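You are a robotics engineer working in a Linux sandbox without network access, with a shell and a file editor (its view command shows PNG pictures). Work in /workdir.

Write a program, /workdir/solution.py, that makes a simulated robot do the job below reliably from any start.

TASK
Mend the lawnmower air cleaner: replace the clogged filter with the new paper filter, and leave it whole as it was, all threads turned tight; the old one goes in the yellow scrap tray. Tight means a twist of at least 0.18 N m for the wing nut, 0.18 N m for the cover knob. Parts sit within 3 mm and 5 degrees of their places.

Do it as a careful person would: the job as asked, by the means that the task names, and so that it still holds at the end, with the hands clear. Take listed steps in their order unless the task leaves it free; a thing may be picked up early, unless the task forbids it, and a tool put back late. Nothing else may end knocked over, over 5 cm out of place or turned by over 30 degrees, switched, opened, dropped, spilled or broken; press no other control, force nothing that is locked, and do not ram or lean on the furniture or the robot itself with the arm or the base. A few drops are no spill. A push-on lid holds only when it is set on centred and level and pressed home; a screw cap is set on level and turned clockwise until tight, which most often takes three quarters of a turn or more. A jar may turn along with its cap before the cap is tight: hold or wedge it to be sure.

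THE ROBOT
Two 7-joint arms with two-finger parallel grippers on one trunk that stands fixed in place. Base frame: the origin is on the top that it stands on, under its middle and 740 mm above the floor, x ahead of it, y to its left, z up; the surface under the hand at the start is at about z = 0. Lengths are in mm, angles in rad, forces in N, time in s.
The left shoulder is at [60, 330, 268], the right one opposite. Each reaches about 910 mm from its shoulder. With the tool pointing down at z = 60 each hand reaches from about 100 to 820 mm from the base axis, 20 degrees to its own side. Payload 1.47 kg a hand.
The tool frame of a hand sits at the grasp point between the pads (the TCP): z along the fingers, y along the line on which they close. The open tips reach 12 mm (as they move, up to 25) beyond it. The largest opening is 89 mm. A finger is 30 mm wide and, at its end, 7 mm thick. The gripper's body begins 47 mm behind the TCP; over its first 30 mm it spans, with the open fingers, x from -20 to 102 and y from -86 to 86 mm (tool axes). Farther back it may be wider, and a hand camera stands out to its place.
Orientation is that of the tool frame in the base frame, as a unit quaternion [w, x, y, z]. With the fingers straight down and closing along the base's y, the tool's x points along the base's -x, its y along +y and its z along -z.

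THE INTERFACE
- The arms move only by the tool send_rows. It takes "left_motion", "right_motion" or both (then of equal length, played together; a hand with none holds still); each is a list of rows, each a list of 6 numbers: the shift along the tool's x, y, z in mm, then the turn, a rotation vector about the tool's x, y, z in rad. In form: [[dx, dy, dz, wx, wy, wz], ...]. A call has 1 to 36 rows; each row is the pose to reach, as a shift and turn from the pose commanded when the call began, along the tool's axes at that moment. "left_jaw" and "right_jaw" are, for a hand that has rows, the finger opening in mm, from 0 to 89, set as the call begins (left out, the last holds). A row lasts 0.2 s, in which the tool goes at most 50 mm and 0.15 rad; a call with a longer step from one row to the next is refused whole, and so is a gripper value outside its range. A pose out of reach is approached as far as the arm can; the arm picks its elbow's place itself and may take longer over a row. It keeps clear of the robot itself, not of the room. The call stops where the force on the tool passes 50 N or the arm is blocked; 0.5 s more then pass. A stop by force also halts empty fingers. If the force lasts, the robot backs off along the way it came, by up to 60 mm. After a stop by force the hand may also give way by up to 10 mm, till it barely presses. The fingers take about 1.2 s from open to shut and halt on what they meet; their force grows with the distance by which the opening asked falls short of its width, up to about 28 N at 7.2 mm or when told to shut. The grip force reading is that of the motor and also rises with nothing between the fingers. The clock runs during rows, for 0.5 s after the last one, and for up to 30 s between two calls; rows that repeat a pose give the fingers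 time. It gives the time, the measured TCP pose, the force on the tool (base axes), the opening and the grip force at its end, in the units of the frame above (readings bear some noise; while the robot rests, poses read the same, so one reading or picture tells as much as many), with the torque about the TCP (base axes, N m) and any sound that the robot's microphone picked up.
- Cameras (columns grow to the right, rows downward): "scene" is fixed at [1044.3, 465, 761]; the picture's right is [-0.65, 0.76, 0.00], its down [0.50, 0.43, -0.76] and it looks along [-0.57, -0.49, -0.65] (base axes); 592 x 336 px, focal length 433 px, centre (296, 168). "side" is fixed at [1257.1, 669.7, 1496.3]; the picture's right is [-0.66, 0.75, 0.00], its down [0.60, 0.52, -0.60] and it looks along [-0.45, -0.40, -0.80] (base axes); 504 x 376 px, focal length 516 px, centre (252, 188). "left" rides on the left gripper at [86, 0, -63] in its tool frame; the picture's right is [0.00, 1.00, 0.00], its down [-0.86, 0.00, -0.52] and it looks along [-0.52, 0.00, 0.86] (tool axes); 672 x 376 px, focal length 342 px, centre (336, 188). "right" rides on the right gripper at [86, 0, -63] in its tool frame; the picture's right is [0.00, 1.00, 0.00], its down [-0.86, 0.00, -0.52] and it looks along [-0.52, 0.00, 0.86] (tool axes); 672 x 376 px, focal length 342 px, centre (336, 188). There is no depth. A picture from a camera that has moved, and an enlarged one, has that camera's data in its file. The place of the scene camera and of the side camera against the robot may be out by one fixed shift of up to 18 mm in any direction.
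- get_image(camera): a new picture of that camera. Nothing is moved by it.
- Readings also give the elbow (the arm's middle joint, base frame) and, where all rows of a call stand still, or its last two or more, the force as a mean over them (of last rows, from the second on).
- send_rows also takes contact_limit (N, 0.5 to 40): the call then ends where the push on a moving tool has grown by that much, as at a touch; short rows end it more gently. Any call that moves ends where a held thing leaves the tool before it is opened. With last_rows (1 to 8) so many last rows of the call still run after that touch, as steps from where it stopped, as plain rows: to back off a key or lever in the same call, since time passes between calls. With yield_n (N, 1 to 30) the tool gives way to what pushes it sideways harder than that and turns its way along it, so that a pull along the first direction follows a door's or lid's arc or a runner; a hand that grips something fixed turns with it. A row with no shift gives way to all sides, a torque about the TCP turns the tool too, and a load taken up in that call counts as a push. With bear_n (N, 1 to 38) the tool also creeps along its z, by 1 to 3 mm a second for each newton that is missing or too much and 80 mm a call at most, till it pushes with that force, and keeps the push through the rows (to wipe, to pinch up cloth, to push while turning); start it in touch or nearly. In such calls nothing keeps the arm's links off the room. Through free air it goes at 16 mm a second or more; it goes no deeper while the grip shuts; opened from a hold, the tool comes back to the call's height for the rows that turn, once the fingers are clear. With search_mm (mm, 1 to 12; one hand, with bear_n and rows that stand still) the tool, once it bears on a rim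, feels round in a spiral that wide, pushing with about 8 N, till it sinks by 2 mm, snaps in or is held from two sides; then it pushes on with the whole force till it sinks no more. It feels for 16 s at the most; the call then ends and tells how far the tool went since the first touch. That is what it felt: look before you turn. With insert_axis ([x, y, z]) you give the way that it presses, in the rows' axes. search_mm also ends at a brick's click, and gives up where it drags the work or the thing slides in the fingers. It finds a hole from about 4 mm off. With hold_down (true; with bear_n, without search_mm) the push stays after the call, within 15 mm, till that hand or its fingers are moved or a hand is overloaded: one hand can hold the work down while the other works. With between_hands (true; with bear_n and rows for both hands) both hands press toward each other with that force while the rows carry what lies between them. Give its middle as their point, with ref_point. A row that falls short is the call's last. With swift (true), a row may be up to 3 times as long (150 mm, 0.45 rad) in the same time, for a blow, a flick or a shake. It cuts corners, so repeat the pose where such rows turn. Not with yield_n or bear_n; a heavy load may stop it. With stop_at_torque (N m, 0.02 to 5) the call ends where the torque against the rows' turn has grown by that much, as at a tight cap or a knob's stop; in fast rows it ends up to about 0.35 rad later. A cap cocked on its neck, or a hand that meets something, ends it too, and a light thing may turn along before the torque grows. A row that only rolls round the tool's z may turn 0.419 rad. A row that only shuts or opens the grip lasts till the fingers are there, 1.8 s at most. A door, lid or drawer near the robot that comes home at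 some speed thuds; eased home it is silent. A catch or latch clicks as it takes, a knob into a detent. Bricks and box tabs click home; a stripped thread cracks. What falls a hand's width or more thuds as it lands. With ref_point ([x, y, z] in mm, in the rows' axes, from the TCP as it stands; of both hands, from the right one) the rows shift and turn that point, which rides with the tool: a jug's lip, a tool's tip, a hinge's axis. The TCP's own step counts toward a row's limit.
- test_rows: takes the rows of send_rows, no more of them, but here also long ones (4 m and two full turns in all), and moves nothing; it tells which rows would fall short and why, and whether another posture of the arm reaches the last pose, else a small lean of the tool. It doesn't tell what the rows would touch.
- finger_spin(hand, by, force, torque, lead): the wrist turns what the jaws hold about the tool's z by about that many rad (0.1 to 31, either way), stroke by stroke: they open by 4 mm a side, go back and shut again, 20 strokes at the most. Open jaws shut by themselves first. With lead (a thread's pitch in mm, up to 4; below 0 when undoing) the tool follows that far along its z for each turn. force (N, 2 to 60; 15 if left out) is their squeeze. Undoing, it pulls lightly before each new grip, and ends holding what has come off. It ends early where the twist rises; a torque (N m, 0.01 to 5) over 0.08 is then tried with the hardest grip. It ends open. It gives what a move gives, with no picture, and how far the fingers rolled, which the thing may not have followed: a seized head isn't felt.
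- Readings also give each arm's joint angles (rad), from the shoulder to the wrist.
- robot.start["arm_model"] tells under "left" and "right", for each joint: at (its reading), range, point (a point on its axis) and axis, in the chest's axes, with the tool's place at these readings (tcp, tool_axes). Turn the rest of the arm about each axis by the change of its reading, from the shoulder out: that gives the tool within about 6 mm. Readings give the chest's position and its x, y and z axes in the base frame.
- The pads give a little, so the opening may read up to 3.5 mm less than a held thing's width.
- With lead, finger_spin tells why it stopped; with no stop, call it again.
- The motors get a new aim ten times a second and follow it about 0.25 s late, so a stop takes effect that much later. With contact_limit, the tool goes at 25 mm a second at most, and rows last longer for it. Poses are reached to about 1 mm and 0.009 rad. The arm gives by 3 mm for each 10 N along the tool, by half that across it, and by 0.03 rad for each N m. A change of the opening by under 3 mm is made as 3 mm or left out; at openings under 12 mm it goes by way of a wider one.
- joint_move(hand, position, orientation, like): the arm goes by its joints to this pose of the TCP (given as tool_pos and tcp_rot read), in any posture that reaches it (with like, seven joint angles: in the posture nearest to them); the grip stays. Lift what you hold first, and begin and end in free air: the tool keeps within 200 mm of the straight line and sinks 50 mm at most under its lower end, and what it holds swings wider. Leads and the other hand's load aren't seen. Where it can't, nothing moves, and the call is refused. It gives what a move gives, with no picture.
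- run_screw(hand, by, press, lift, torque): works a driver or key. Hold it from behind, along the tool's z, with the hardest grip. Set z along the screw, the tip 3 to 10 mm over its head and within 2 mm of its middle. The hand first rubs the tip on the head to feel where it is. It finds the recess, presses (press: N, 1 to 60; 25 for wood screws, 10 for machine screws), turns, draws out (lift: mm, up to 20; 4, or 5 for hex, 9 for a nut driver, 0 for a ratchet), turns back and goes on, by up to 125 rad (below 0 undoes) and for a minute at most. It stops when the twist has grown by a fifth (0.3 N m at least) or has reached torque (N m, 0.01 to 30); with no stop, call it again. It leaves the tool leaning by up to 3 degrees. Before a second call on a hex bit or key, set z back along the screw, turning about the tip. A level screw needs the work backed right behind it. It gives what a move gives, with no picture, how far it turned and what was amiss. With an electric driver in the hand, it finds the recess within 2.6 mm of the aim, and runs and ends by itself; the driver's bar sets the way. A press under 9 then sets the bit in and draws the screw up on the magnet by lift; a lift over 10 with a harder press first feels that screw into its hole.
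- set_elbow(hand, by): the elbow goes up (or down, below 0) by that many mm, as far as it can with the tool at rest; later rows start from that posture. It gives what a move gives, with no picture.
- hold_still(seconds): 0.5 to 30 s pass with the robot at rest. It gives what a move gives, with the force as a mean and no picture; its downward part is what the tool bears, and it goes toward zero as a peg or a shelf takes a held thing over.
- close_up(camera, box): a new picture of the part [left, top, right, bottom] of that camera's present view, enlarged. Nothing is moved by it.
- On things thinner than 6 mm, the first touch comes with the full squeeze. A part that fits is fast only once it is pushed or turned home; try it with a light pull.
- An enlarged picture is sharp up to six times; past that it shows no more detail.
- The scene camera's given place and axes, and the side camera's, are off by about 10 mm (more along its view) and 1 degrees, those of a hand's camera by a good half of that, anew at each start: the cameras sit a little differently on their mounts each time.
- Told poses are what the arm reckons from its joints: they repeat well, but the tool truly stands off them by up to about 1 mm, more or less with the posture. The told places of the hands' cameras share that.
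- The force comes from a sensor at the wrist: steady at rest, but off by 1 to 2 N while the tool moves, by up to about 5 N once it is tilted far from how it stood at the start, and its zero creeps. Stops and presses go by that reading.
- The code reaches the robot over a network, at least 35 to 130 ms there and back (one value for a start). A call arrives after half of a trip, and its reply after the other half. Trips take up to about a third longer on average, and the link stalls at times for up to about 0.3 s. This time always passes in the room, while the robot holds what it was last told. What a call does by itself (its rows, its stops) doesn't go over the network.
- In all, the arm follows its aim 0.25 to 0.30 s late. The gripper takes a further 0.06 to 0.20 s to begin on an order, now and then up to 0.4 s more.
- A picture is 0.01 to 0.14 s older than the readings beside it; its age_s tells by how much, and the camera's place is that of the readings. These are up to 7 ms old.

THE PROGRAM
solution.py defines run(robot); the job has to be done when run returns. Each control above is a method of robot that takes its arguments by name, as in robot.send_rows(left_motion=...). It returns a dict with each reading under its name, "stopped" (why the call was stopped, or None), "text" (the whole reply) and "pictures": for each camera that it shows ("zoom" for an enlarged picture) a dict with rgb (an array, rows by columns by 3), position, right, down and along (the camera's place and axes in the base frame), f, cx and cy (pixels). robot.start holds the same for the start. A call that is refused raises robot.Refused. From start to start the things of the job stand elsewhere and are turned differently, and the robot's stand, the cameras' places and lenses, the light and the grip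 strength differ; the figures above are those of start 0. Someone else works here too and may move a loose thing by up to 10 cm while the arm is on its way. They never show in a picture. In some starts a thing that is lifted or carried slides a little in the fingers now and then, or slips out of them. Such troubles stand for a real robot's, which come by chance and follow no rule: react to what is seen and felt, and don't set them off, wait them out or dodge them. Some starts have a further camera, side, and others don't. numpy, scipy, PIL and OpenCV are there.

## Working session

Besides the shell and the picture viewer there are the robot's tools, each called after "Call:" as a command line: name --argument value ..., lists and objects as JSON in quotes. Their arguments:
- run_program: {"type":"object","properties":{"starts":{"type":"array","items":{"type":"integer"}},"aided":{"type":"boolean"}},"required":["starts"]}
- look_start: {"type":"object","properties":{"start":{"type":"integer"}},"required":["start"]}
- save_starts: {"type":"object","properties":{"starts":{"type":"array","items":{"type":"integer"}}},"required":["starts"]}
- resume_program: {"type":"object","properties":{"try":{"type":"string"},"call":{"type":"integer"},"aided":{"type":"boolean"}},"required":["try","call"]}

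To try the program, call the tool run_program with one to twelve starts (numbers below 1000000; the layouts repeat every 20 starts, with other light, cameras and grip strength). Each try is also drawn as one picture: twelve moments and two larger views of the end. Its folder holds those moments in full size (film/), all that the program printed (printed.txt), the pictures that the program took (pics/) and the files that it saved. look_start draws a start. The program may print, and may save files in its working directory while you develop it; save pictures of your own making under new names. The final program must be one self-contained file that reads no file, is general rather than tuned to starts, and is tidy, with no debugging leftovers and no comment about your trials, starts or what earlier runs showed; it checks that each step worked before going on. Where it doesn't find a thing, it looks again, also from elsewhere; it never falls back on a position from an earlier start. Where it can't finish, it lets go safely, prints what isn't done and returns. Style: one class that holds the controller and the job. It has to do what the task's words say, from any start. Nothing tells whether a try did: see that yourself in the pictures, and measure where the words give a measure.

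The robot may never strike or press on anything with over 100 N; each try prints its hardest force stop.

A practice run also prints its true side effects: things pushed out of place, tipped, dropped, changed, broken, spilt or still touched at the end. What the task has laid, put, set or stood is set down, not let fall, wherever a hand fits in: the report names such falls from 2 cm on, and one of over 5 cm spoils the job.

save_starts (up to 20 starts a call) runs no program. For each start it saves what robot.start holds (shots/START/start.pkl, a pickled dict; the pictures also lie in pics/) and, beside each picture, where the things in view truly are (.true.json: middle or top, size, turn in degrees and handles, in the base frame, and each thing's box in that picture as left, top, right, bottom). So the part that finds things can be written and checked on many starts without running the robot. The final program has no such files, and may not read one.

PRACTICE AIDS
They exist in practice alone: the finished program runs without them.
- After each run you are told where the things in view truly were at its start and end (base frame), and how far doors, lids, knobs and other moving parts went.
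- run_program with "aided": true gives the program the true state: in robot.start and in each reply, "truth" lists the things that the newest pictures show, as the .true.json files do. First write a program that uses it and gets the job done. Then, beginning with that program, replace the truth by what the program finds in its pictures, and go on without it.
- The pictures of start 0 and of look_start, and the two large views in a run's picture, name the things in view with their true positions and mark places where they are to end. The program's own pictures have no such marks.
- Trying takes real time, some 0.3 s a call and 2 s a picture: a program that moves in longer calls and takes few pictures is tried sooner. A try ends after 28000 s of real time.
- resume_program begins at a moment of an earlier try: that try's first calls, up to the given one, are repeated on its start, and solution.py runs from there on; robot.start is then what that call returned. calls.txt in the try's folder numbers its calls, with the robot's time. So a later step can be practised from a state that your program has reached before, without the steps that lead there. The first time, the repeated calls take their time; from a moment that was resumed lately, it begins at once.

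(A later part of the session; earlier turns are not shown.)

```bash
cd /workdir && sed -n 420,860p solution.py
```

```text
                centres, gap = self.gaps(*map(np.array, zip(*level)), balls, columns[columns[:, 4] < 300])
                if np.minimum(gap, centres[..., 2] - balls[:, 3]).min() > 14:
                    break
            if not self.meets_other(poses):
                break
        return way

    def hop(self, p, R, jaw=None):
        """Go to a pose, over whatever stands in between."""
        self.mind_wrist()
        if self.aim[self.hand][1][2, 2] > -0.88 and not self.reaches(p, R, 0):
            self.go_home()
        for _ in range(3):  # from beside the other hand, first draw in toward the shoulder
            if self.meets_other([(p, R)]) or not self.meets_other(self.route(self.way_to(p, R, jaw or 0), R, 25)):
                break
            here, S = self.aim[self.hand]
            self.travel(self.way_to(here - 50 * turn(self.azimuth(self.hand, here))[:, 0], S, 0))
        self.travel(self.way_to(p, R, jaw or 0), R, jaw)

    def mind_wrist(self):
        """Straighten out a wrist that has wound up or flipped over."""
        twist, bend = self.state[self.hand + "_joint angles"][4:6]
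        if abs(twist) > 1.9 or bend < 0:
            self.go_home()

    def go_home(self):
        """Rise, and take the arm by its joints to a plain posture, by way of others if it finds no direct way."""
        hand, (p, R) = self.hand, self.aim[self.hand]
        self.play(self.route([at(p, max(p[2], 330))], R, 30))
        for shares in np.random.default_rng(0).uniform(0, 1, (30, 7)) ** 2:
            if self.take_posture(PLAIN_POSTURE):
                return
            between = shares * PLAIN_POSTURE + (1 - shares) * self.state[hand + "_joint angles"]
            p = self.tool_at(between)[0]
            if p[2] > 320 and self.wall_gap(p) > 200:
                self.take_posture(between)
        raise RuntimeError("the arm found no way back to a plain posture")

    def take_posture(self, angles):
        """Go to these joint angles if that is safe; returns whether the arm did."""
        p, R = self.aim[self.hand]
        least = min(160, self.wall_gap(p - 290 * R[:, 2]) - 10)
        for q in np.linspace(self.state[self.hand + "_joint angles"], angles, 9)[1:]:
            p, R = self.tool_at(q)
            wrist = p - 290 * R[:, 2]
            if self.wall_gap(wrist) < (350 if wrist[2] > 760 else least):  # high up, the wall bears a shelf
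                return False
        x, y, z, w = Rotation.from_matrix(R).as_quat()
        try:
            self.order("joint_move", hand=self.hand, position=p.tolist(), orientation=[w, x, y, z], like=angles.tolist())
        except self.robot.Refused:
            return False
        self.aim[self.hand] = self.tool(self.hand)
        return True

    def reaches(self, p, R, back):
        """Whether the arm can hop to `back` mm short of this pose and go in from there."""
        poses = self.route(self.way_to(p - back * R[:, 2], R, 0) + [p], R, 45)
        some = poses[::-(len(poses) // 36 + 1)][::-1]
        return not self.meets_other(poses) and "fall short" not in self.robot.test_rows(**self.rows(some))["text"]

    def slide(self, target, limit, step=5):
        """Go straight to target, gently; returns whether something was touched on the way."""
        p, R = self.aim[self.hand]
        n = max(1, int(np.ceil(np.linalg.norm(target - p) / step)))
        stop = self.play([(p + (target - p) * i / n, R) for i in range(1, n + 1)], contact_limit=limit)
        if stop and "as was asked" not in stop:
            raise RuntimeError(stop)
        if stop:
            way = (target - p) / np.linalg.norm(target - p)
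            self.aim[self.hand] = p + way * (way @ (self.tool(self.hand)[0] - p)), R
        return bool(stop)

    def twist(self, z, roll, step=0.38):
        """Poses that roll the hand on the stud's axis while it goes to height z."""
        p, R = self.aim[self.hand]
        first, stud = self.roll(self.hand, p, R), self.places["carburettor"]
        n = max(1, int(np.ceil(abs(roll - first) / step)))
        return [(at(stud, p[2] + (z - p[2]) * i / n), self.axes(self.hand, at(stud, z), first + (roll - first) * i / n))
                for i in range(1, n + 1)]

    def jaws(self, opening):
        """Set the opening; returns the one reached."""
        self.play([self.aim[self.hand]], opening)
        return self.state[self.hand + "_gripper_width"]

    def stow(self):
        """Put the hand in use out of the other one's way."""
        hand = self.hand
        side = np.sign(self.shoulder[hand][1])
        spots = [at(self.shoulder[hand] + r * turn(side * a)[:, 0], 400) for r in (340, 470) for a in np.arange(-0.4, 1.45, 0.2)]
        poses = [(p, self.axes(hand, p, roll)) for p in spots for roll in np.linspace(-2, 2, 9) if abs(p[1]) < 680]
        P, R = map(np.array, zip(*poses))
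        cost = self.strain(hand, P, R, 89) + np.maximum(0, 190 - self.wall_gap(P)) / 10
        cost -= (np.linalg.norm(P[:, :2] - self.places["carburettor"][:2], axis=1) + self.radius(hand, P)) / 200
        self.hop(*poses[np.argmin(cost)], 89)
        if self.wall_gap(self.shoulder[hand]) > 450:
            self.order("set_elbow", hand=hand, by=150)

    def use(self, hand):
        """Make this the hand in use."""
        if hand != self.hand:
            self.stow()
            self.hand = hand

    # ---- Seeing

    def view(self, picture, camera):
        """A picture with its camera, maps from -1 to 1 of each colour, and what of the robot is in the way."""
        rgb = cv2.GaussianBlur(picture["rgb"].astype(np.float32), (0, 0), 0.9)
        r, g, b = np.log(rgb + 4).transpose(2, 0, 1)
        rg, gb, light = r - g, g - b, (r + g + b) / 3
        brown = (rg > 0.1) & (gb > 0.1) & (abs(rg - gb) < 0.35) & (light > 3)
        tint, cast, level = [np.median(m[brown]) for m in (r - b, gb - rg, light)] if brown.any() else (0.55, 0.0, 4.3)
        warm = (r - b) / tint
        around = cv2.medianBlur(np.clip(warm[::8, ::8] * 100, 45, 130).astype(np.uint8), 15) / 100
        plain = 0.22 + cast + rg - gb  # neither green nor yellow
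        maps = dict(red=(rg - gb - 0.3) / 0.15, yellow=(gb - rg - 0.6) / 0.25, green=(0.22 * tint - rg) / 0.12,
                    grey=np.minimum((0.62 - warm / cv2.resize(around, rgb.shape[1::-1])) / 0.3, plain / 0.12),
                    black=np.minimum.reduce([(-1.9 - np.log(np.maximum(warm * np.exp(light - level), 0.02))) / 0.8,
                                             (plain + 0.05) / 0.15, (level + 0.4 - light) / 0.25]),
                    white=np.minimum((0.6 - abs(warm)) / 0.2, (light - level - 0.1) / 0.25))
        maps["wood"] = -np.maximum.reduce([(0.55 - warm) / 0.2, maps["yellow"], maps["red"], maps["green"]])
        own = list(MAST)
        for hand in HANDS:
            (p, R), gap = self.tool(hand), self.state[hand + "_gripper_width"] / 2
            own += [p + np.vstack([block((-13, 13), (s * (gap - 2), s * (gap + 11)), [28 - 13 * (gap / 44.5) ** 3]),
                                   block((-20, 20), (s * (gap - 2), s * (gap + 30)), [-35])]) @ R.T for s in (-1, 1)]
            joints = [at(self.shoulder[hand], 0), self.shoulder[hand], np.array(self.state[hand + "_elbow"])]
            joints += [p - 290 * R[:, 2], p - 70 * R[:, 2]] * (camera not in HANDS)
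            own += [np.vstack([lathe((45, -30), (r, 0), (45, 30))[::2] + q for q in np.linspace(a, b, 6)])
                    for r, a, b in zip((65, 85, 100, 60), joints, joints[1:])]
        return dict(camera=camera, rgb=rgb, position=np.array(picture["position"], float), f=picture["f"], own=own,
                    centre=np.array([picture["cx"], picture["cy"]]) - 0.5,
                    axes=np.array([picture[k] for k in ("right", "down", "along")], float),
                    maps={colour: np.clip(m, -1, 1).astype(np.float32) for colour, m in maps.items()})

    def look(self, camera=None):
        """A new view from a camera, or else from the hand in use."""
        camera = camera or self.hand
        return self.view(self.order("get_image", camera=camera)["pictures"][camera], camera)

    def project(self, view, points, mount=None):
        """Pixels and depths of points."""
        mount = self.mount[view["camera"]] if mount is None else mount
        q = ((points - view["position"]) @ view["axes"].T - mount[:3]) @ cv2.Rodrigues(mount[3:])[0]
        return view["centre"] + view["f"] * q[..., :2] / np.maximum(q[..., 2:], 1), q[..., 2]

    def paint(self, canvas, pixels, value):
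        """Fill the convex hull of some pixels."""
        if len(pixels) > 2:
            hull = cv2.convexHull(np.round(np.clip(pixels, -8000, 8000) * 16).astype(np.int32))
            cv2.fillConvexPoly(canvas, hull, value, shift=4)

    def stack_in_doubt(self):
        """Whether a large part has fallen on the stud, or is lost and may have."""
        return any(part and part not in self.places and "pitch" not in PARTS[part] for part in (*self.unsure, self.astray))

    def masked(self, view, *but):
        """The view with the robot and all known things masked out, but for the things named."""
        hidden = list(view["own"])
        for name, pose in self.places.items():
            local = []
            if name == "carburettor" and name not in but:
                local = BODY + [LABEL] * ("knob" not in but)
                hidden += [points for part in self.stack for points in self.solids(part, pose + (0, 0, 0, 0, PARTS[part]["seat"]))]
            elif but == (name,) == ("carburettor",):
                local = [lathe((42, 76), (42, 190))] * self.stack_in_doubt()
            elif name == "tray":
                local = TRAY_WALLS * ("nut" in but)  # their gleam looks like metal
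            elif name == "leaflet" and self.unsure:
                local = [EASEL]
            elif name not in (*but, *self.unsure):
                hidden += self.solids(name, pose)
            hidden += [points @ turn(pose[2]).T + at(pose, 0) for points in local]
        if self.held and view["camera"] == self.hand:
            (p, R), (foot, axes), part = self.tool(self.hand), self.grip, PARTS[self.held]
            hull = lathe((part["radius"] + 3, -6), (part["radius"] + 3, part["height"]))
            hidden.append(p + (foot + hull @ axes.T) @ R.T)
        seen = np.ones(view["rgb"].shape[:2], np.uint8)
        for points in hidden:
            pixels, depth = self.project(view, points)
            self.paint(seen, pixels[depth > 20], 0)
        return dict(view, seen=seen, maps={colour: m * seen for colour, m in view["maps"].items()})

    def frame(self, name, pose):
        """The foot and the axes of a thing that rests at this pose."""
        R, points = turn(pose[2], pose[3]), CORNERS[name]
        if name == "nut" and abs(pose[3]) == PI / 2:  # it rolls onto one wing or the other
            R = R @ turn(0.37 * np.sign(pose[3]))
        return at(pose[:2] - R[:2, 2] * points[:, 2].max() / 2, pose[4] - (points @ R[2]).min()), R

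    def solids(self, name, pose):
        """The points of each of a thing's pieces, in the base frame."""
        foot, R = self.frame(name, pose)
        return [foot + points @ R.T for _, points in SHAPES[name][1]]

    def pieces(self, name, pose):
        """(colour, amount of it, points) for each piece of a thing and of what shows with it on the stud."""
        group = {name: pose}
        if name == "carburettor":
            shown = self.stack[self.stack.index("cover"):] if "cover" in self.stack else self.stack[:1]
            group.update({part: [*pose[:4], PARTS[part]["seat"]] for part in shown}, stud=[*pose[:4], BASE])
        elif pose[4] >= PERCH:
            group.update(stud=[*self.places["carburettor"][:4], BASE])
        return [(SHAPES[part][0], value, points) for part, place in group.items()
                for (value, _), points in zip(SHAPES[part][1], self.solids(part, place))]

    def likeness(self, view, colour, pieces):
        """How well a colour fills the pieces' outline and ends at it, from -1 to 1."""
        shown = []
        for own, value, points in sorted(pieces, key=lambda piece: -np.linalg.norm(piece[2].mean(axis=0) - view["position"])):
            pixels, depth = self.project(view, points)
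            shown.append((value * (own == colour), pixels[depth > 20]))
        corners = np.concatenate([pixels for value, pixels in shown if value])
        if len(corners) < 3:
            return 0.0
        size = np.array(view["seen"].shape[::-1])
        low, high = np.maximum(corners.min(axis=0), -size / 2), np.minimum(corners.max(axis=0), 1.5 * size)
        if (np.minimum(high, size) <= np.maximum(low, 0)).any():
            return 0.0
        zoom = 72 / (high - low).max()
        origin = (low + high) / 2 - 47.5 / zoom
        mask = np.zeros((192, 192), np.uint8)
        for value, pixels in shown:
            self.paint(mask, (pixels - origin) * 2 * zoom + 0.5, int(255 * value))
        mask = cv2.resize(mask, (96, 96), interpolation=cv2.INTER_AREA) / np.float32(255)
        blur = cv2.GaussianBlur(mask, (0, 0), 3.5)
        patch = cv2.warpAffine(view["maps"][colour], zoom * np.column_stack([np.eye(2), -origin]), (96, 96))
        inner, outer = mask * (1.04 - blur), (1 - mask) * blur
        return float((inner * patch).sum() / (inner.sum() + 1) - (outer * patch).sum() / (outer.sum() + 1)) / 2

    def round(self, name, pose):
        """Whether a thing at this pose looks the same at any heading."""
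        return name in PARTS and name != "nut" and abs(np.sin(pose[3])) < 0.1

    def total_likeness(self, views, name, pose):
        """The likeness of a thing at this pose, summed over views."""
        colours = [SHAPES[name][0]] + ["red"] * (name == "carburettor" and bool(self.stack) and not self.stack_in_doubt())
        pieces = self.pieces(name, pose)
        return sum(self.likeness(view, colour, pieces) for view in views for colour in colours) / len(colours)

    def match(self, views, name, seeds, tries):
        """The (likeness, pose) pairs reached from the most promising seeds, best first."""

        def cost(pose):
            return -self.total_likeness(views, name, pose)

        def climb(seed):
            n = 2 if self.round(name, seed) else 3
            steps = np.diag([SIZES[name] / 14, SIZES[name] / 14, 0.15, 0, 0])[:n]
            best = minimize(lambda x: cost(seed + x @ steps), np.zeros(n), method="Nelder-Mead",
                            options=dict(initial_simplex=np.eye(n + 1, n, -1), xatol=0.03, fatol=1, maxfev=120))
            return -best.fun, seed + best.x @ steps

        results = [climb(seed) for seed in sorted(seeds, key=cost)[:tries]]
        if results and results[0][1][3] == PI / 2:  # on its side, either of its red ends may have been taken for the other
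            pose = results[0][1]
            axis = np.append(turn(pose[2])[:, 0], (0, 0))
            if "filter" in name:
                results.append(climb(min(pose + 46.5 * axis, pose - 46.5 * axis, key=cost)))
            elif name == "cover":
                results.append(climb(pose - 19 * axis + (0, 0, PI, 0, 0)))
        return sorted(results, key=lambda result: -result[0])[:tries + (name == "cover")]

    def edges(self, view, name, pose, reach):
        """Points of the visible outlines, their normals in the picture, the best edge near each and its strength."""
        seen = cv2.erode(view["seen"], np.ones((7, 7)), borderValue=0)
        solids, marks = [points for _, _, points in self.pieces(name, pose)], []
        for points in sorted(solids, key=lambda solid: np.linalg.norm(solid.mean(axis=0) - view["position"])):
            pixels = np.clip(self.project(view, points)[0], -2000, 2000)
            ring = cv2.convexHull(pixels.astype(np.float32), returnPoints=False)[:, 0]
            ring = np.append(ring, ring[0])
            sides = np.diff(pixels[ring], axis=0)
            run = np.append(0, np.cumsum(np.linalg.norm(sides, axis=1) + 1e-6))
            t = np.arange(0.5, run[-1], np.clip(run[-1] / 60, 2, 8))
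            spots = np.column_stack([np.interp(t, run, c) for c in points[ring].T])
            normals = (sides / np.diff(run)[:, None])[np.searchsorted(run, t) - 1] @ [[0, 1], [-1, 0]]
            on = self.project(view, spots)[0]
            u, v = np.clip(np.round(on), 0, np.array(seen.shape[::-1]) - 1).astype(int).T
            marks.append(np.hstack([spots, normals, on])[seen[v, u] > 0])
            self.paint(seen, pixels, 0)
        spots, normals, on = np.split(np.concatenate(marks), [3, 5], axis=1)
        if not len(spots):
            return spots, normals, on, np.zeros(0)
        offsets = np.arange(-reach - 1, reach + 1.1, 0.25)
        lines = cv2.remap(view["rgb"], (on[:, None] + offsets[:, None] * normals[:, None]).astype(np.float32), None, cv2.INTER_CUBIC)
        step = np.linalg.norm(lines[:, 6:] - lines[:, :-6], axis=2)
        contrast = step / (step + 0.12 * np.linalg.norm(lines.mean(axis=1), axis=1)[:, None] + 4)
        crest = (step[:, 1:-1] >= step[:, 2:]) & (step[:, 1:-1] >= step[:, :-2])
        strength = crest * contrast[:, 1:-1] ** 2 * np.exp(-(offsets[4:-4] / reach) ** 2)
        return spots, normals, on + offsets[4:-4][strength.argmax(axis=1), None] * normals, strength.max(axis=1)

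    def refine(self, views, name, pose, slack=10.0, calibrate=False):
        """Fit outlines to the pictures' edges, and the camera's mount too if asked: (how well, pose)."""
        hand = views[0]["camera"]
        scale = np.array([slack, slack, 1e-3 if self.round(name, pose) else 0.5] + [5, 5, 12, 0.008, 0.008, 0.008] * calibrate)
        for reach in (9, 9, 7, 5, 4, 3, 2, 2) if calibrate else (5, 3, 2):
            marks = []
            for view in views:
                own = pose
                if reach > 5:
                    own = self.match([view], name, [pose + [*shift, 0, 0] for shift in block((-8, 0, 8), (-8, 0, 8), [0])], 1)[0][1]
                spots, *rest = self.edges(view, name, own, reach)
                marks.append((view, (spots - at(own, 0)) @ turn(own[2] - pose[2]), *rest))

            def misses(x):
                R, shift, mount = turn(x[2]), at(pose[:2] + x[:2], 0), x[3:] if calibrate else None
                return np.concatenate([((self.project(view, spots @ R.T + shift, mount)[0] - pixels) * normals).sum(axis=1)
                                       for view, spots, normals, pixels, _ in marks])

            weights = np.concatenate([mark[-1] for mark in marks])
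            x = np.append(np.zeros(3), self.mount[hand])[:len(scale)]
            for spread in (reach, reach / 2, reach / 3):
                miss = misses(x)
                slopes = np.column_stack([(misses(x + 0.01 * step) - miss) * 100 for step in np.diag(scale)])
                pull = slopes.T * weights / (1 + (miss / spread) ** 2) ** 2
                x = x - scale * np.linalg.solve(pull @ slopes + 3 * np.eye(len(x)), pull @ miss + 3 * x / scale)
            quality = (weights / (1 + misses(x) ** 2)).sum() / (len(weights) + 10)
            pose = pose + [*x[:3], 0, 0]
            if calibrate:
                self.mount[hand] = x[3:]
        return quality, pose

    def pinpoint(self, views, name, pose):
        """The best edge fit near a pose: (how well, pose)."""
        starts = [pose + [x, y, a, 0, 0] for x, y in ((0, 0), (2.5, 0), (-2.5, 0), (0, 2.5), (0, -2.5))
                  for a in ((-0.3, 0, 0.3) if name == "nut" else [0])]
        return max((self.refine(views, name, start) for start in starts), key=lambda result: result[0])

    def from_above(self, view, image, z, grid):
        """What an image of the view shows at the points of a grid at height z."""
        pixels, depth = self.project(view, np.concatenate([grid, 0 * grid[..., :1] + z], axis=-1))
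        pixels[depth < 20] = -9
        return cv2.remap(image, pixels.astype(np.float32), None, cv2.INTER_LINEAR)

    def blobs(self, views, name, perch=0):
        """Places on the bench, or at the height of a perch, that show a patch of the thing's colour and size."""
        cell = max(2.5, SIZES[name] / 16)
        grid = np.stack(np.meshgrid(np.arange(-150, 1000, cell), np.arange(-800, 800, cell), indexing="ij"), axis=-1)
        z = 10 if name == "carburettor" else perch + 0.65 * CORNERS[name][:, 2].max()
        found = sum(np.maximum(0, self.from_above(view, view["maps"][SHAPES[name][0]], z, grid)) for view in views)
        spread = SIZES[name] / 4 / cell
        patches = cv2.GaussianBlur(found, (0, 0), spread) - cv2.GaussianBlur(found, (0, 0), 2.5 * spread)
        peaks = (patches == cv2.dilate(patches, np.ones((9, 9)))) & (patches > 0.01)
        if name != "leaflet":
            peaks &= (self.wall_gap(grid) > -10) & (np.linalg.norm(grid, axis=2) > 75)
        return grid[peaks][np.argsort(-patches[peaks])]

    def seeds(self, name, spot, perch=0):
        """Groups of like poses to try for a thing near a spot."""
        spots = spot + [(0, 0), (1, 0), (-1, 0), (0, 1), (0, -1)] * np.array(SIZES[name] / 5)
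        floors, groups = np.full(5, perch), []
        for below, half, height in (("carburettor", (95, 70), PLATE), ("tray", (70, 50), 4)):
            if name in PARTS and below in self.places and not perch:
                pose = self.places[below]
                floors += height * (abs((spots - pose[:2]) @ turn(pose[2])[:2, :2]) < half).all(axis=1)
        for tip in [0] + PARTS[name]["tips"] if name in self.unsure else [self.places[name][3] if name in self.places else 0]:
            headings = np.arange(6).reshape(1, 6) * PI / 6
            if tip % PI:
                headings = np.arange(12).reshape(4, 3) * PI / 6
            elif name == "leaflet":
                headings = np.arctan2(spot[1], spot[0] - 200) + headings - 2.9
            elif name == "carburettor" and name in self.places:
                headings = self.places[name][2] + headings - PI / 3
            elif name in PARTS and name != "nut":
                headings = [[0]]
            groups += [[np.array([*xy, heading, tip, floor]) for xy in spots for heading in group]
                       for group in headings for floor in np.unique(floors)]
        return groups

    def novelty(self, views, name, spot):
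        """Below 0 where something of a part's colour was all along. The nut, which is hard to make out, gains by being new."""
        grid, z = spot[:2] + np.mgrid[-1:1:25j, -1:1:25j].T * PARTS[name]["radius"], PARTS[name]["height"] / 2
        colour = SHAPES[name][0]
        now, before = (np.median([np.maximum(0, self.from_above(view, view["maps"][shade], z, grid)).mean() for view in group
                                  if self.from_above(view, view["seen"], z, grid).mean() > 0.5] or [0.05])
                       for group, shade in ((views, colour), (self.first_views, colour.replace("black", "grey"))))
        if name == "nut":  # it fills no more than a third of the square around it
            return np.clip(1.5 * min(now, 0.6 - now) - 3 * before, -0.3, 0.3)
        return np.clip(1.5 * now - 3 * before, -0.3, 0)

    def fits(self, views, name, groups, tries=1):
        """(likeness, edge fit, pose) of the best matches from groups of seeds."""
        matches = [(likeness, pose) for seeds in groups for likeness, pose in self.match(views, name, seeds, tries)
                   if pose[4] < PERCH or np.linalg.norm((pose - self.places["carburettor"])[:2]) < 30]
        results = []
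        for likeness, pose in sorted(matches, key=lambda found: -found[0])[:4 * len(views)]:
            novelty = self.novelty(views, name, pose) if name in PARTS and pose[4] < PERCH else 0
            results.append((likeness / len(views) + novelty, *self.pinpoint(views, name, pose)))
        return results

    def best(self, results):
        """The best of such fits, as (score, pose)."""
        scored = [(likeness + 2 * edges, pose) for likeness, edges, pose in results]
        return max(scored, key=lambda result: result[0], default=(0, None))

    def detect(self, view, name):
        """The pose of a known thing in a view, or None: first where it was last seen, then anywhere."""
        views, last = [self.masked(view, name)], self.places[name]
        least = {"nut": (0.15, 0.22), "tray": (0.2, 0.08)}.get(name, (0.2, 0.17))
        headings = np.arange(6) * PI / 6 if name == "nut" and not last[3] else [0]
        there = [[last + [x, y, a, 0, 0] for x, y, _ in block((-0.1, 0, 0.1), (-0.1, 0, 0.1), [0]) * SIZES[name] for a in headings]]
        anywhere = [seeds for spot in self.blobs(views, name)[:8] for seeds in self.seeds(name, spot)]

        def good(fits):
            return [fit for fit in fits if fit[0] > least[0] and fit[1] > least[1]]

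        results = good(self.fits(views, name, there, 2)) or good(self.fits(views, name, anywhere, 2))
        if name == "carburettor":  # where its plate runs out of the picture, the edges tell more than the colour
            results += good([(self.total_likeness(views, name, last), *self.pinpoint(views, name, last))])
        return self.best(results)[1]

    def shows_hole(self, views, pose):
        """Whether the knob's upper face has a dark spot in its middle."""
        foot, axes = self.frame("knob", pose)
        face = foot + 18.5 * axes[:, 2]
        grid, depths = face[:2] + np.mgrid[-12:12.1:0.5, -12:12.1:0.5].T, []
        for view in views:
            light = np.log(self.from_above(view, view["rgb"][..., 1].copy(), face[2], grid) + 4)
            spot = cv2.GaussianBlur(light, (0, 0), 2)
            depths.append((cv2.morphologyEx(spot, cv2.MORPH_CLOSE, np.ones((17, 17))) - spot)[18:31, 18:31].max())
        return max(depths) > 0.58

    def on_stud(self, name):
        """Look whether a part is on the stud: its pose there, or None."""
        views = [self.view_carburettor(roll) for roll in ((-0.8, 0.8) if name == "nut" else [0.0])]
        views = [self.masked(view, name, "carburettor") for view in views]
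        seat = np.array([*self.places["carburettor"][:3], 0, PARTS[name]["seat"]])
        if name == "nut":
            found = [self.refine(views, name, seat + (0, 0, heading, 0, height), 1)
                     for heading in np.arange(12) * PI / 12 for height in (0, 7)]
        else:
            poses = [seat + (0, 0, 0, 0, height) for height in range(0, 45, 4)]
            found = [(self.likeness(views[0], SHAPES[name][0], self.pieces(name, pose)), pose) for pose in poses]
        score, pose = max(found, key=lambda result: result[0])
        return pose if score > {"knob": 0.12, "nut": 0.21}.get(name, 0.28) else None

    def tour(self, near):
        """Yields views of the bench from one place after another, beginning above this one."""
        stops = []
```

```bash
cd /workdir && sed -n 860,1200p solution.py
```

```text
        stops = []
        for hand in [self.hand] if self.held else HANDS:
            shoulder = self.shoulder[hand][:2]
            out = near[:2] - shoulder
            spots = [shoulder + out * np.clip(1, 300 / np.linalg.norm(out), 560 / np.linalg.norm(out))]
            spots += [shoulder + r * turn(a)[:2, 0] for r in (330, 560) for a in (-0.9, 0, 0.9)]
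            stops += [(np.linalg.norm(spot - near[:2]) + 250 * (hand != self.hand), hand, at(spot, 320), roll)
                      for k, spot in enumerate(spots) for roll in ((1.6, -1.6) if k else (1.6, 0, -1.6))]
        for _, hand, p, roll in sorted(stops, key=lambda stop: stop[0]):
            R = self.axes(hand, p, roll)
            if self.strain(hand, p[None], R[None], 89)[0] < 3 and abs(p[1]) < 600:
                self.use(hand)
                self.mind_wrist()
                if self.strain(hand, p[None], R[None], 89)[0] < 3 and self.reaches(p, R, 0):
                    self.hop(p, R, None if self.held else 89)
                    yield self.look()

    def find(self, name):
        """Look from elsewhere for a thing that isn't where it was."""
        for view in self.tour(self.places[name]):
            if self.locate(name, view) is not None:
                return
        raise RuntimeError(f"the {name} is nowhere to be seen")

    def locate(self, name, view=None):
        """Look for a thing from where the hand is, and note its pose."""
        pose = self.detect(view or self.look(), name)
        if pose is not None:
            self.places[name] = pose
        return pose

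    def doubt(self, name):
        """Have a part looked for before it is next handled."""
        self.unsure.setdefault(name, self.aim[self.hand][0])

    def sightings(self, views, name, checked):
        """The (score, pose) of what looks like a lost part in each of these views, but for spots already checked."""
        found = []
        for view in (self.masked(view, name) for view in views):
            spots = [spot for spot in self.blobs([view], name) if np.linalg.norm(spot - self.unsure[name][:2]) < 450
                     and all(np.linalg.norm(spot - other) > 25 for other in checked) and self.novelty([view], name, spot) > -0.1]
            found += [self.best(self.fits([view], name, self.seeds(name, spot))) for spot in spots[:5]]
        return found

    def perched(self, view, name):
        """Sightings of a small part that lies beside the stud, on top of what is on it."""
        perch = max((PARTS[part]["seat"] + PARTS[part]["height"] for part in self.stack if "pitch" not in PARTS[part]), default=BASE)
        views = [self.masked(view, name, *self.places)]
        spots = [spot for spot in self.blobs(views, name, perch) if np.linalg.norm(spot - self.places["carburettor"][:2]) < 30]
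        return [self.best(self.fits(views, name, self.seeds(name, spot, perch))) for spot in spots[:2]]

    def look_around(self, name):
        """Views of a loose part from three sides that are open, as close as there is room."""
        target = at(self.places[name], self.places[name][4] + PARTS[name]["height"] / 2)
        hindered = np.linalg.norm((target - self.aim[OTHER[self.hand]][0])[:2]) < 200
        self.use(min(HANDS, key=lambda hand: abs(self.radius(hand, target) - 420) + (hand != self.hand) * (-400 if hindered else 200)))
        heading, slope, z = block(np.arange(24) * PI / 12, (0.3, 0.6, 0.95), (120, 160, 210, 270)).T
        R = np.array([turn(h) @ DOWN for h in heading])
        rays = slope[:, None] * R[..., 0] + UP
        P = target + rays * (z + 63 - target[2])[:, None] - R @ (86, 0, -63)
        cost = self.strain(self.hand, P, R, 89) + z / 100 + 2 * abs(slope - 0.6) + 5 * (z < target[2] + 100)
        cost += np.maximum(0, np.maximum(130 - np.linalg.norm(P[:, :2], axis=1), -P[:, 0])) / 5  # not behind the mast
        sight = [self.gaps(target + rise * rays, R, np.zeros((1, 4)), self.columns(name))[1][:, 0] for rise in range(12, 160, 7)]
        cost += np.clip(14 - np.min(sight, axis=0), 0, 25) * 0.8
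        views = []
        for _ in range(3):
            option = self.first_in_reach([(cost[i], P[i], R[i]) for i in np.argsort(cost)], 0)
            if option:
                self.hop(*option[1:], 89)
                views.append(self.look())
                cost += 1.5 * (1 + R[..., 0] @ option[2][:, 0]) ** 2 + 3 * (R[..., 0] @ option[2][:, 0] > 0.9)
        return views

    def make_out(self, views, name, rough):
        """The pose of a part near a rough one, from close views; None if it isn't there."""
        perch = rough[4] * (rough[4] >= PERCH)
        views = [self.masked(view, *(self.places if perch else [name])) for view in views]
        spots = [rough[:2]] + [spot for spot in self.blobs(views, name, perch) if 8 < np.linalg.norm(spot - rough[:2]) < 40][:1]
        fits = self.fits(views, name, [seeds for spot in spots for seeds in self.seeds(name, spot, perch)])
        score, pose = self.best(fit for fit in fits if fit[0] > 0.15)
        if score < (0.5 if perch else 0.6):
            return None
        if name == "knob" and pose[3] < 1:
            pose += self.shows_hole(views, pose) * np.array([0, 0, PI, PI - 2 * pose[3], 0])
        elif name in ("knob", "new filter") and pose[3] == rough[3] == PI / 2:  # on its side, its two ends look alike
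            pose[2] += PI * (np.cos((pose - rough)[2]) < 0)
        return pose

    def examine(self, name):
        """Find a part that may have fallen, on the stud or anywhere else, and tell how it lies."""
        self.searches += 1
        last, checked = self.places.pop(name, None), []
        if last is not None and self.searches % 4:
            sightings = [(1.0, last)]
        else:
            checked += [] if last is None else [last[:2]]  # what can never be lifted there is taken for a look-alike
            self.stack, self.astray = [part for part in self.stack if part != name], None
            sightings = self.sightings([self.look()], name, checked)
            self.use(self.main)
            if self.on_stud(name) is not None:
                self.stack.append(name)
                self.astray = name
                del self.unsure[name]
                return
            if "pitch" in PARTS[name]:
                sightings += self.perched(self.look(), name)
        tour, bar = self.tour(self.unsure[name]), 0.85
        for _ in range(44):
            score, rough = max(sightings, key=lambda sighting: sighting[0], default=(0, None))
            if score < bar:
                sightings += self.sightings(itertools.islice(tour, 1), name, checked)
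                bar -= 0.15 * (bar - 0.3)
                continue
            self.places[name] = rough
            views = self.look_around(name)
            pose = self.make_out(views, name, rough) if views else None
            if pose is not None:
                self.places[name] = pose
                del self.unsure[name]
                return
            del self.places[name]
            checked.append(rough[:2])
            bar += 0.08
            sightings += [(score - np.linalg.norm((pose - rough)[:2]) / 1500, pose)
                          for score, pose in self.sightings(views, name, checked)]
            sightings = [other for other in sightings if np.linalg.norm((other[1] - rough)[:2]) > 25]
        raise RuntimeError(f"the {name} is nowhere to be seen")

    def look_at_stud(self, z, roll, aside):
        """Take a picture from height z beside the stud, on whichever side has more room."""
        hand, p = self.hand, at(self.places["carburettor"], z)
        R = self.axes(hand, p, roll)
        P = p - 12 * R[:, 0] + np.outer((aside, -aside), R[:, 1])
        self.hop(P[np.argmin(self.strain(hand, P, np.array([R, R]), 89) + abs(self.radius(hand, P) - 420) / 100)], R)
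        return self.look()

    def view_carburettor(self, roll=0.0):
        """Look at the carburettor from close by, past whatever is held, and note where its stud is."""
        hand = self.hand
        height, aside = (self.grip[0][2], PARTS[self.held]["radius"] + 35) if self.held else (35, 0)
        for trial in range(5):
            self.use(hand)
            view = self.look_at_stud(STUD_TOP + 25 + height, 1.0 - np.sign(round(roll)) if trial % 2 else roll, aside)
            last, pose = self.places["carburettor"], self.detect(view, "carburettor")
            if pose is None and trial and self.stack and not self.held:  # its topmost part may have been knocked askew
                self.astray = self.stack[-1]
                pose = self.detect(view, "carburettor")
            if pose is None:
                if trial % 2:
                    self.find("carburettor")
                continue
            moved = np.linalg.norm((pose - last)[:2])
            if moved <= 1.2 + 7 * self.stack_in_doubt():  # within the error of one picture
                pose[:2] = 0.7 * last[:2] + 0.3 * pose[:2]
            self.places["carburettor"] = pose
            if moved < 15:
                return view
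        raise RuntimeError("the carburettor could not be located")

    def survey(self):
        """Find the things, choose the hand that works on the stud, and calibrate the hands' cameras."""
        views = [self.look(camera) for camera in self.mount]
        for self.hand, side in zip(HANDS, (1, -1)):  # unwinding the last joint draws the elbow in, away from any wall
            p, R = self.aim[self.hand]
            self.play([(p, R @ turn(side * self.state[self.hand + "_joint angles"][6]))], 89)
        for x, y, roll in ((270, 250, 1.9), (420, 200, 0.8), (250, 200, -0.8)):
            for self.hand, side in zip(HANDS, (1, -1)):
                p = np.array([x, side * y, 430.0])
                self.travel([p], self.axes(self.hand, p, -side * roll), 89)
            views += [self.look(hand) for hand in HANDS]
            if self.place_all(views):
                break
        for name in ("carburettor", "tray", "new filter"):
            if name not in self.places:
                raise RuntimeError(f"the {name} is nowhere to be seen")

        def awkwardness(hand):
            goals = at(self.places["carburettor"], 290), at(self.places["new filter"], 100), self.tray_spot(hand) + 160 * UP
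            stud, part, tray = (self.tilt_for(hand, p) for p in goals)
            crowded = self.radius(OTHER[hand], self.places["carburettor"]) < 265
            return (1000 * (stud != 0) + 700 * crowded + 300 * (part != 0) + (300 if tray is None else 200 * tray)
                    + 0.3 * abs(self.radius(hand, self.places["carburettor"]) - 420))

        self.main = min(HANDS, key=awkwardness)
        self.hand = other = OTHER[self.main]
        self.use(self.main)
        close = self.calibrate()
        self.tell_ends(close)
        self.fit_mount([self.masked(view, "carburettor") for view in views if view["camera"] == other], 0.001)
        self.place_all(views, ("leaflet", "tray", "new filter"))
        self.first_views = [self.masked(view) for view in views + close if view["camera"] in HANDS]
        self.wood = sum(self.from_above(view, view["maps"]["wood"], 0, BENCH) for view in self.first_views)

    def place_all(self, views, names=("leaflet", "carburettor", "tray", "new filter")):
        """Place things roughly from several wide views; returns whether all were seen."""
        for name in names:
            masked = [self.masked(view, name) for view in views if view["camera"] in HANDS or name == "leaflet"]
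            seeds = [seed for spot in self.blobs(masked, name)[:6] for seed in self.seeds(name, spot)[0]]
            seeds += [self.places[name]] if name in self.places else []
            matches = self.match(masked, name, seeds, 20 if name == "leaflet" else 8)
            if matches and matches[0][0] > (0.25 if name in PARTS else 0.55):
                self.places[name] = matches[0][1]
                if name == "leaflet":
                    self.place_wall([self.masked(view) for view in views if view["camera"] in HANDS])
        return all(name in self.places for name in names)

    def place_wall(self, views):
        """The wall is behind the leaflet, on the straight line at which the bench ends."""
        pose, lines = self.places["leaflet"], []
        along, behind = np.meshgrid(np.arange(-800, 800, 10.0), np.arange(110, 210, 2.0))
        clear = [cv2.erode(view["seen"], np.ones((19, 19))) for view in views]
        for R in map(turn, pose[2] + np.arange(-0.26, 0.26, 0.01)):
            grid, darkening = pose[:2] + np.stack([along, behind], axis=-1) @ R[:2, :2].T, 0
            for view, seen in zip(views, clear):
                light = np.log(self.from_above(view, view["rgb"], 0, grid)[..., 1] + 4)
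                valid = cv2.erode(self.from_above(view, seen, 0, grid), np.ones((9, 3)))[2:-2]
                darkening = darkening + (np.clip(light[:-4] - light[4:] - 0.15, 0, 0.5) * valid).sum(axis=1)
            lines.append((darkening.max(), R[:2, 1], pose[:2] @ R[:2, 1] + behind[2 + darkening.argmax(), 0]))
        self.wall = max(lines, key=lambda line: line[0])[1:]

    def fit_mount(self, views, slack):
        """Solve for a camera's mount from several first guesses; returns the carburettor's pose that goes with the best."""
        camera, fits = views[0]["camera"], []
        for shift in block([0], (-6, 0, 6), (-10, 0, 10, 20)):
            self.mount[camera] = np.append(shift, np.zeros(3))
            fits.append((*self.refine(views, "carburettor", self.places["carburettor"], slack, calibrate=True), self.mount[camera]))
        _, pose, self.mount[camera] = max(fits, key=lambda fit: fit[0])
        return pose

    def calibrate(self):
        """View the carburettor from four sides and solve for its stud and the camera's mount together."""
        for _ in range(3):
            views = [self.look_at_stud(*place) for place in ((240, 1.8, 0), (235, 0.6, 45), (295, -0.6, 70), (235, -1.8, 30))]
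            masked = [self.masked(view, "carburettor") for view in views]
            pose = self.fit_mount(masked, 10.0)
            checks = [self.refine([view], "carburettor", pose) for view in masked]
            if all(edges > 0.15 and np.linalg.norm((own - pose)[:2]) < 1.5 for edges, own in checks):
                self.places["carburettor"] = pose
                return views
            self.mount[self.hand] = np.zeros(6)
            self.place_all(views[-1:], ["carburettor"])
        raise RuntimeError("the camera could not be calibrated")

    def tell_ends(self, views):
        """Point the carburettor's heading at the end of its plate that bears the bright barrel."""
        pose = self.places["carburettor"]
        barrel = (block(np.arange(46, 70, 2), np.arange(-10, 11, 2), [0]) @ turn(pose[2]).T)[None, :, :2]
        ahead, behind = (sum(np.maximum(0, self.from_above(view, view["maps"]["grey"], 55, pose[:2] + end * barrel)).sum()
                             for view in views) for end in (1, -1))
        pose[2] += PI * (behind > ahead)

    # ---- Handling

    def pinches(self, name, pose, wanted):
        """Yields (cost, position, orientation, width, whether it is the grip wanted, foot, axes) for a part at this pose.

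        The hand may lean about the line on which its jaws close, and take the part with the middle or an edge of its pads.
        """
        foot, axes = self.frame(name, pose)
        for k, (lines, height, width) in enumerate(GRIPS[name]):
            for y, lean in itertools.product(lines @ axes.T, {wanted, -0.75, -0.55, -0.3, 0, 0.3, 0.6, 0.95, 1.15}):
                if abs(y[2]) > (0.7 if name == "nut" else 0.5):  # level jaws roll the nut into line as they close
                    continue
                y = y * (1, 1, name != "nut")
                R = turn(np.arctan2(-y[0], y[1])) @ cv2.Rodrigues(np.arcsin(y[2]) * np.eye(3)[0])[0] @ turn(0, PI + lean)
                (x_up, y_up, z_up), (across, _, along) = R[2].round(6), axes[:, 2] @ R
                neck = name == "cover" and k == 0
                if z_up > -0.4 or neck and along > 0.01:
                    continue
                pinch = foot + axes[:, 2] * (64 - 12 * along + 15 * abs(across) if neck else height)
                tilt = np.arctan2(across, -along)
                left_over = np.arccos(min(1, np.hypot(across, along)) * np.cos(tilt - np.clip(tilt, -0.62, 1.05)))
                for edge in [0] if neck else (0, 10, -10):
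                    true = k == 0 and not pose[3] and lean == wanted and not edge
                    room = pinch[2] - pose[4] - (CLEAR if true else 1.2) - 15 * abs(x_up) - edge * x_up - abs(y_up) * (width / 2 + 17)
                    depth = min(12 if width < 60 else 20, room / -z_up)
                    if depth > 1.6:
                        cost = 4 * (not true) + 0.5 * k + 3 * abs(y_up) + 0.15 * abs(edge) + 0.3 * max(0, 8 - depth)
                        cost += 5 * left_over + 4 * (left_over > TOPPLE)
                        yield cost, pinch - R @ (edge, 0, FINGER - depth), R, width, true, foot, axes

    def grasps(self, hand, name, pose, wanted):
        """(cost, position, orientation, opening, whether it is the grip wanted, foot, axes) for this hand, best first."""
        cost, P, R, widths, *rest = map(np.array, zip(*self.pinches(name, pose, wanted)))
        cost += max(0, self.regrips - 2) * np.random.default_rng(self.regrips).uniform(0.5, 1.5, len(cost)) * ~rest[0]
        if name in self.released:
            cost -= 0.3 * (np.einsum("nij,ij->n", R, self.released[name]) > 2.98)
        options = []
        for width in np.unique(widths):
            these = np.flatnonzero(widths == width)
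            for opening in {min(89, width + 20), width + 9}:
                total = cost[these] + 0.25 * (width + 20 - opening) + self.strain(hand, P[these], R[these], opening, name)
                options += [(value, P[i], R[i], opening, *(column[i] for column in rest)) for value, i in zip(total, these)]
        return sorted(options, key=lambda option: option[0])

    def first_in_reach(self, options, back):
        """The first of these (cost, position, orientation, ...) that the arm can get to from `back` mm short of it, or None."""
        self.mind_wrist()
        for _ in range(20):
            if not options or options[0][0] > 70:
                break
            p, R = options[0][1:3]
            if self.reaches(p, R, back):
                return options[0]
            self.missed.append((p, R))
            options = [option for option in options if np.linalg.norm(option[1] - p) > 60 or (option[2] * R).sum() < 2.92]
        self.go_home()
        return None

    def shut(self, name, foot, axes, true=True):
        """Grip a part that has this foot and these axes, and check the grip by its width."""
        width, part = self.jaws(0), PARTS[name]
        if abs(width - part["width"]) > 3 if true else width < 8:
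            self.doubt(name)
            raise RuntimeError(f"the grip missed the {name}")
        p, R = self.tool(self.hand)
        foot, axes = R.T @ (foot - p), R.T @ axes
        foot[1] = -axes[1, 2] * part["height"] / 2
        self.held, self.grip, self.width, self.true_grip = name, (foot, axes), width, true

    def pick(self, name, wanted, just_examined):
        """Pick up a part that is not screwed on, looking once more just before the hand goes in."""
        hand, on_stud = self.hand, name in self.stack
        for _ in range(6):
            pose = self.on_stud(name) if on_stud else self.places[name]
            if pose is None:
                return self.doubt(name)
            option = self.first_in_reach(self.grasps(hand, name, pose, wanted), 45)
            if option is None:
                self.doubt(name)
                raise RuntimeError(f"no way of reaching the {name} was found")
            _, p, R, opening, true, foot, axes = option
            if not true and not pose[3]:
                self.shun(pose)
            self.hop(p - 45 * R[:, 2], R, opening)
            self.released[name] = R
            now = pose if on_stud or just_examined and not true else self.locate(name)
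            if now is None and not just_examined:
                return self.doubt(name)
            if now is None or name == self.astray:
                now, true = pose, true and now is None and self.regrips > 2  # by then the earlier views have to do
```

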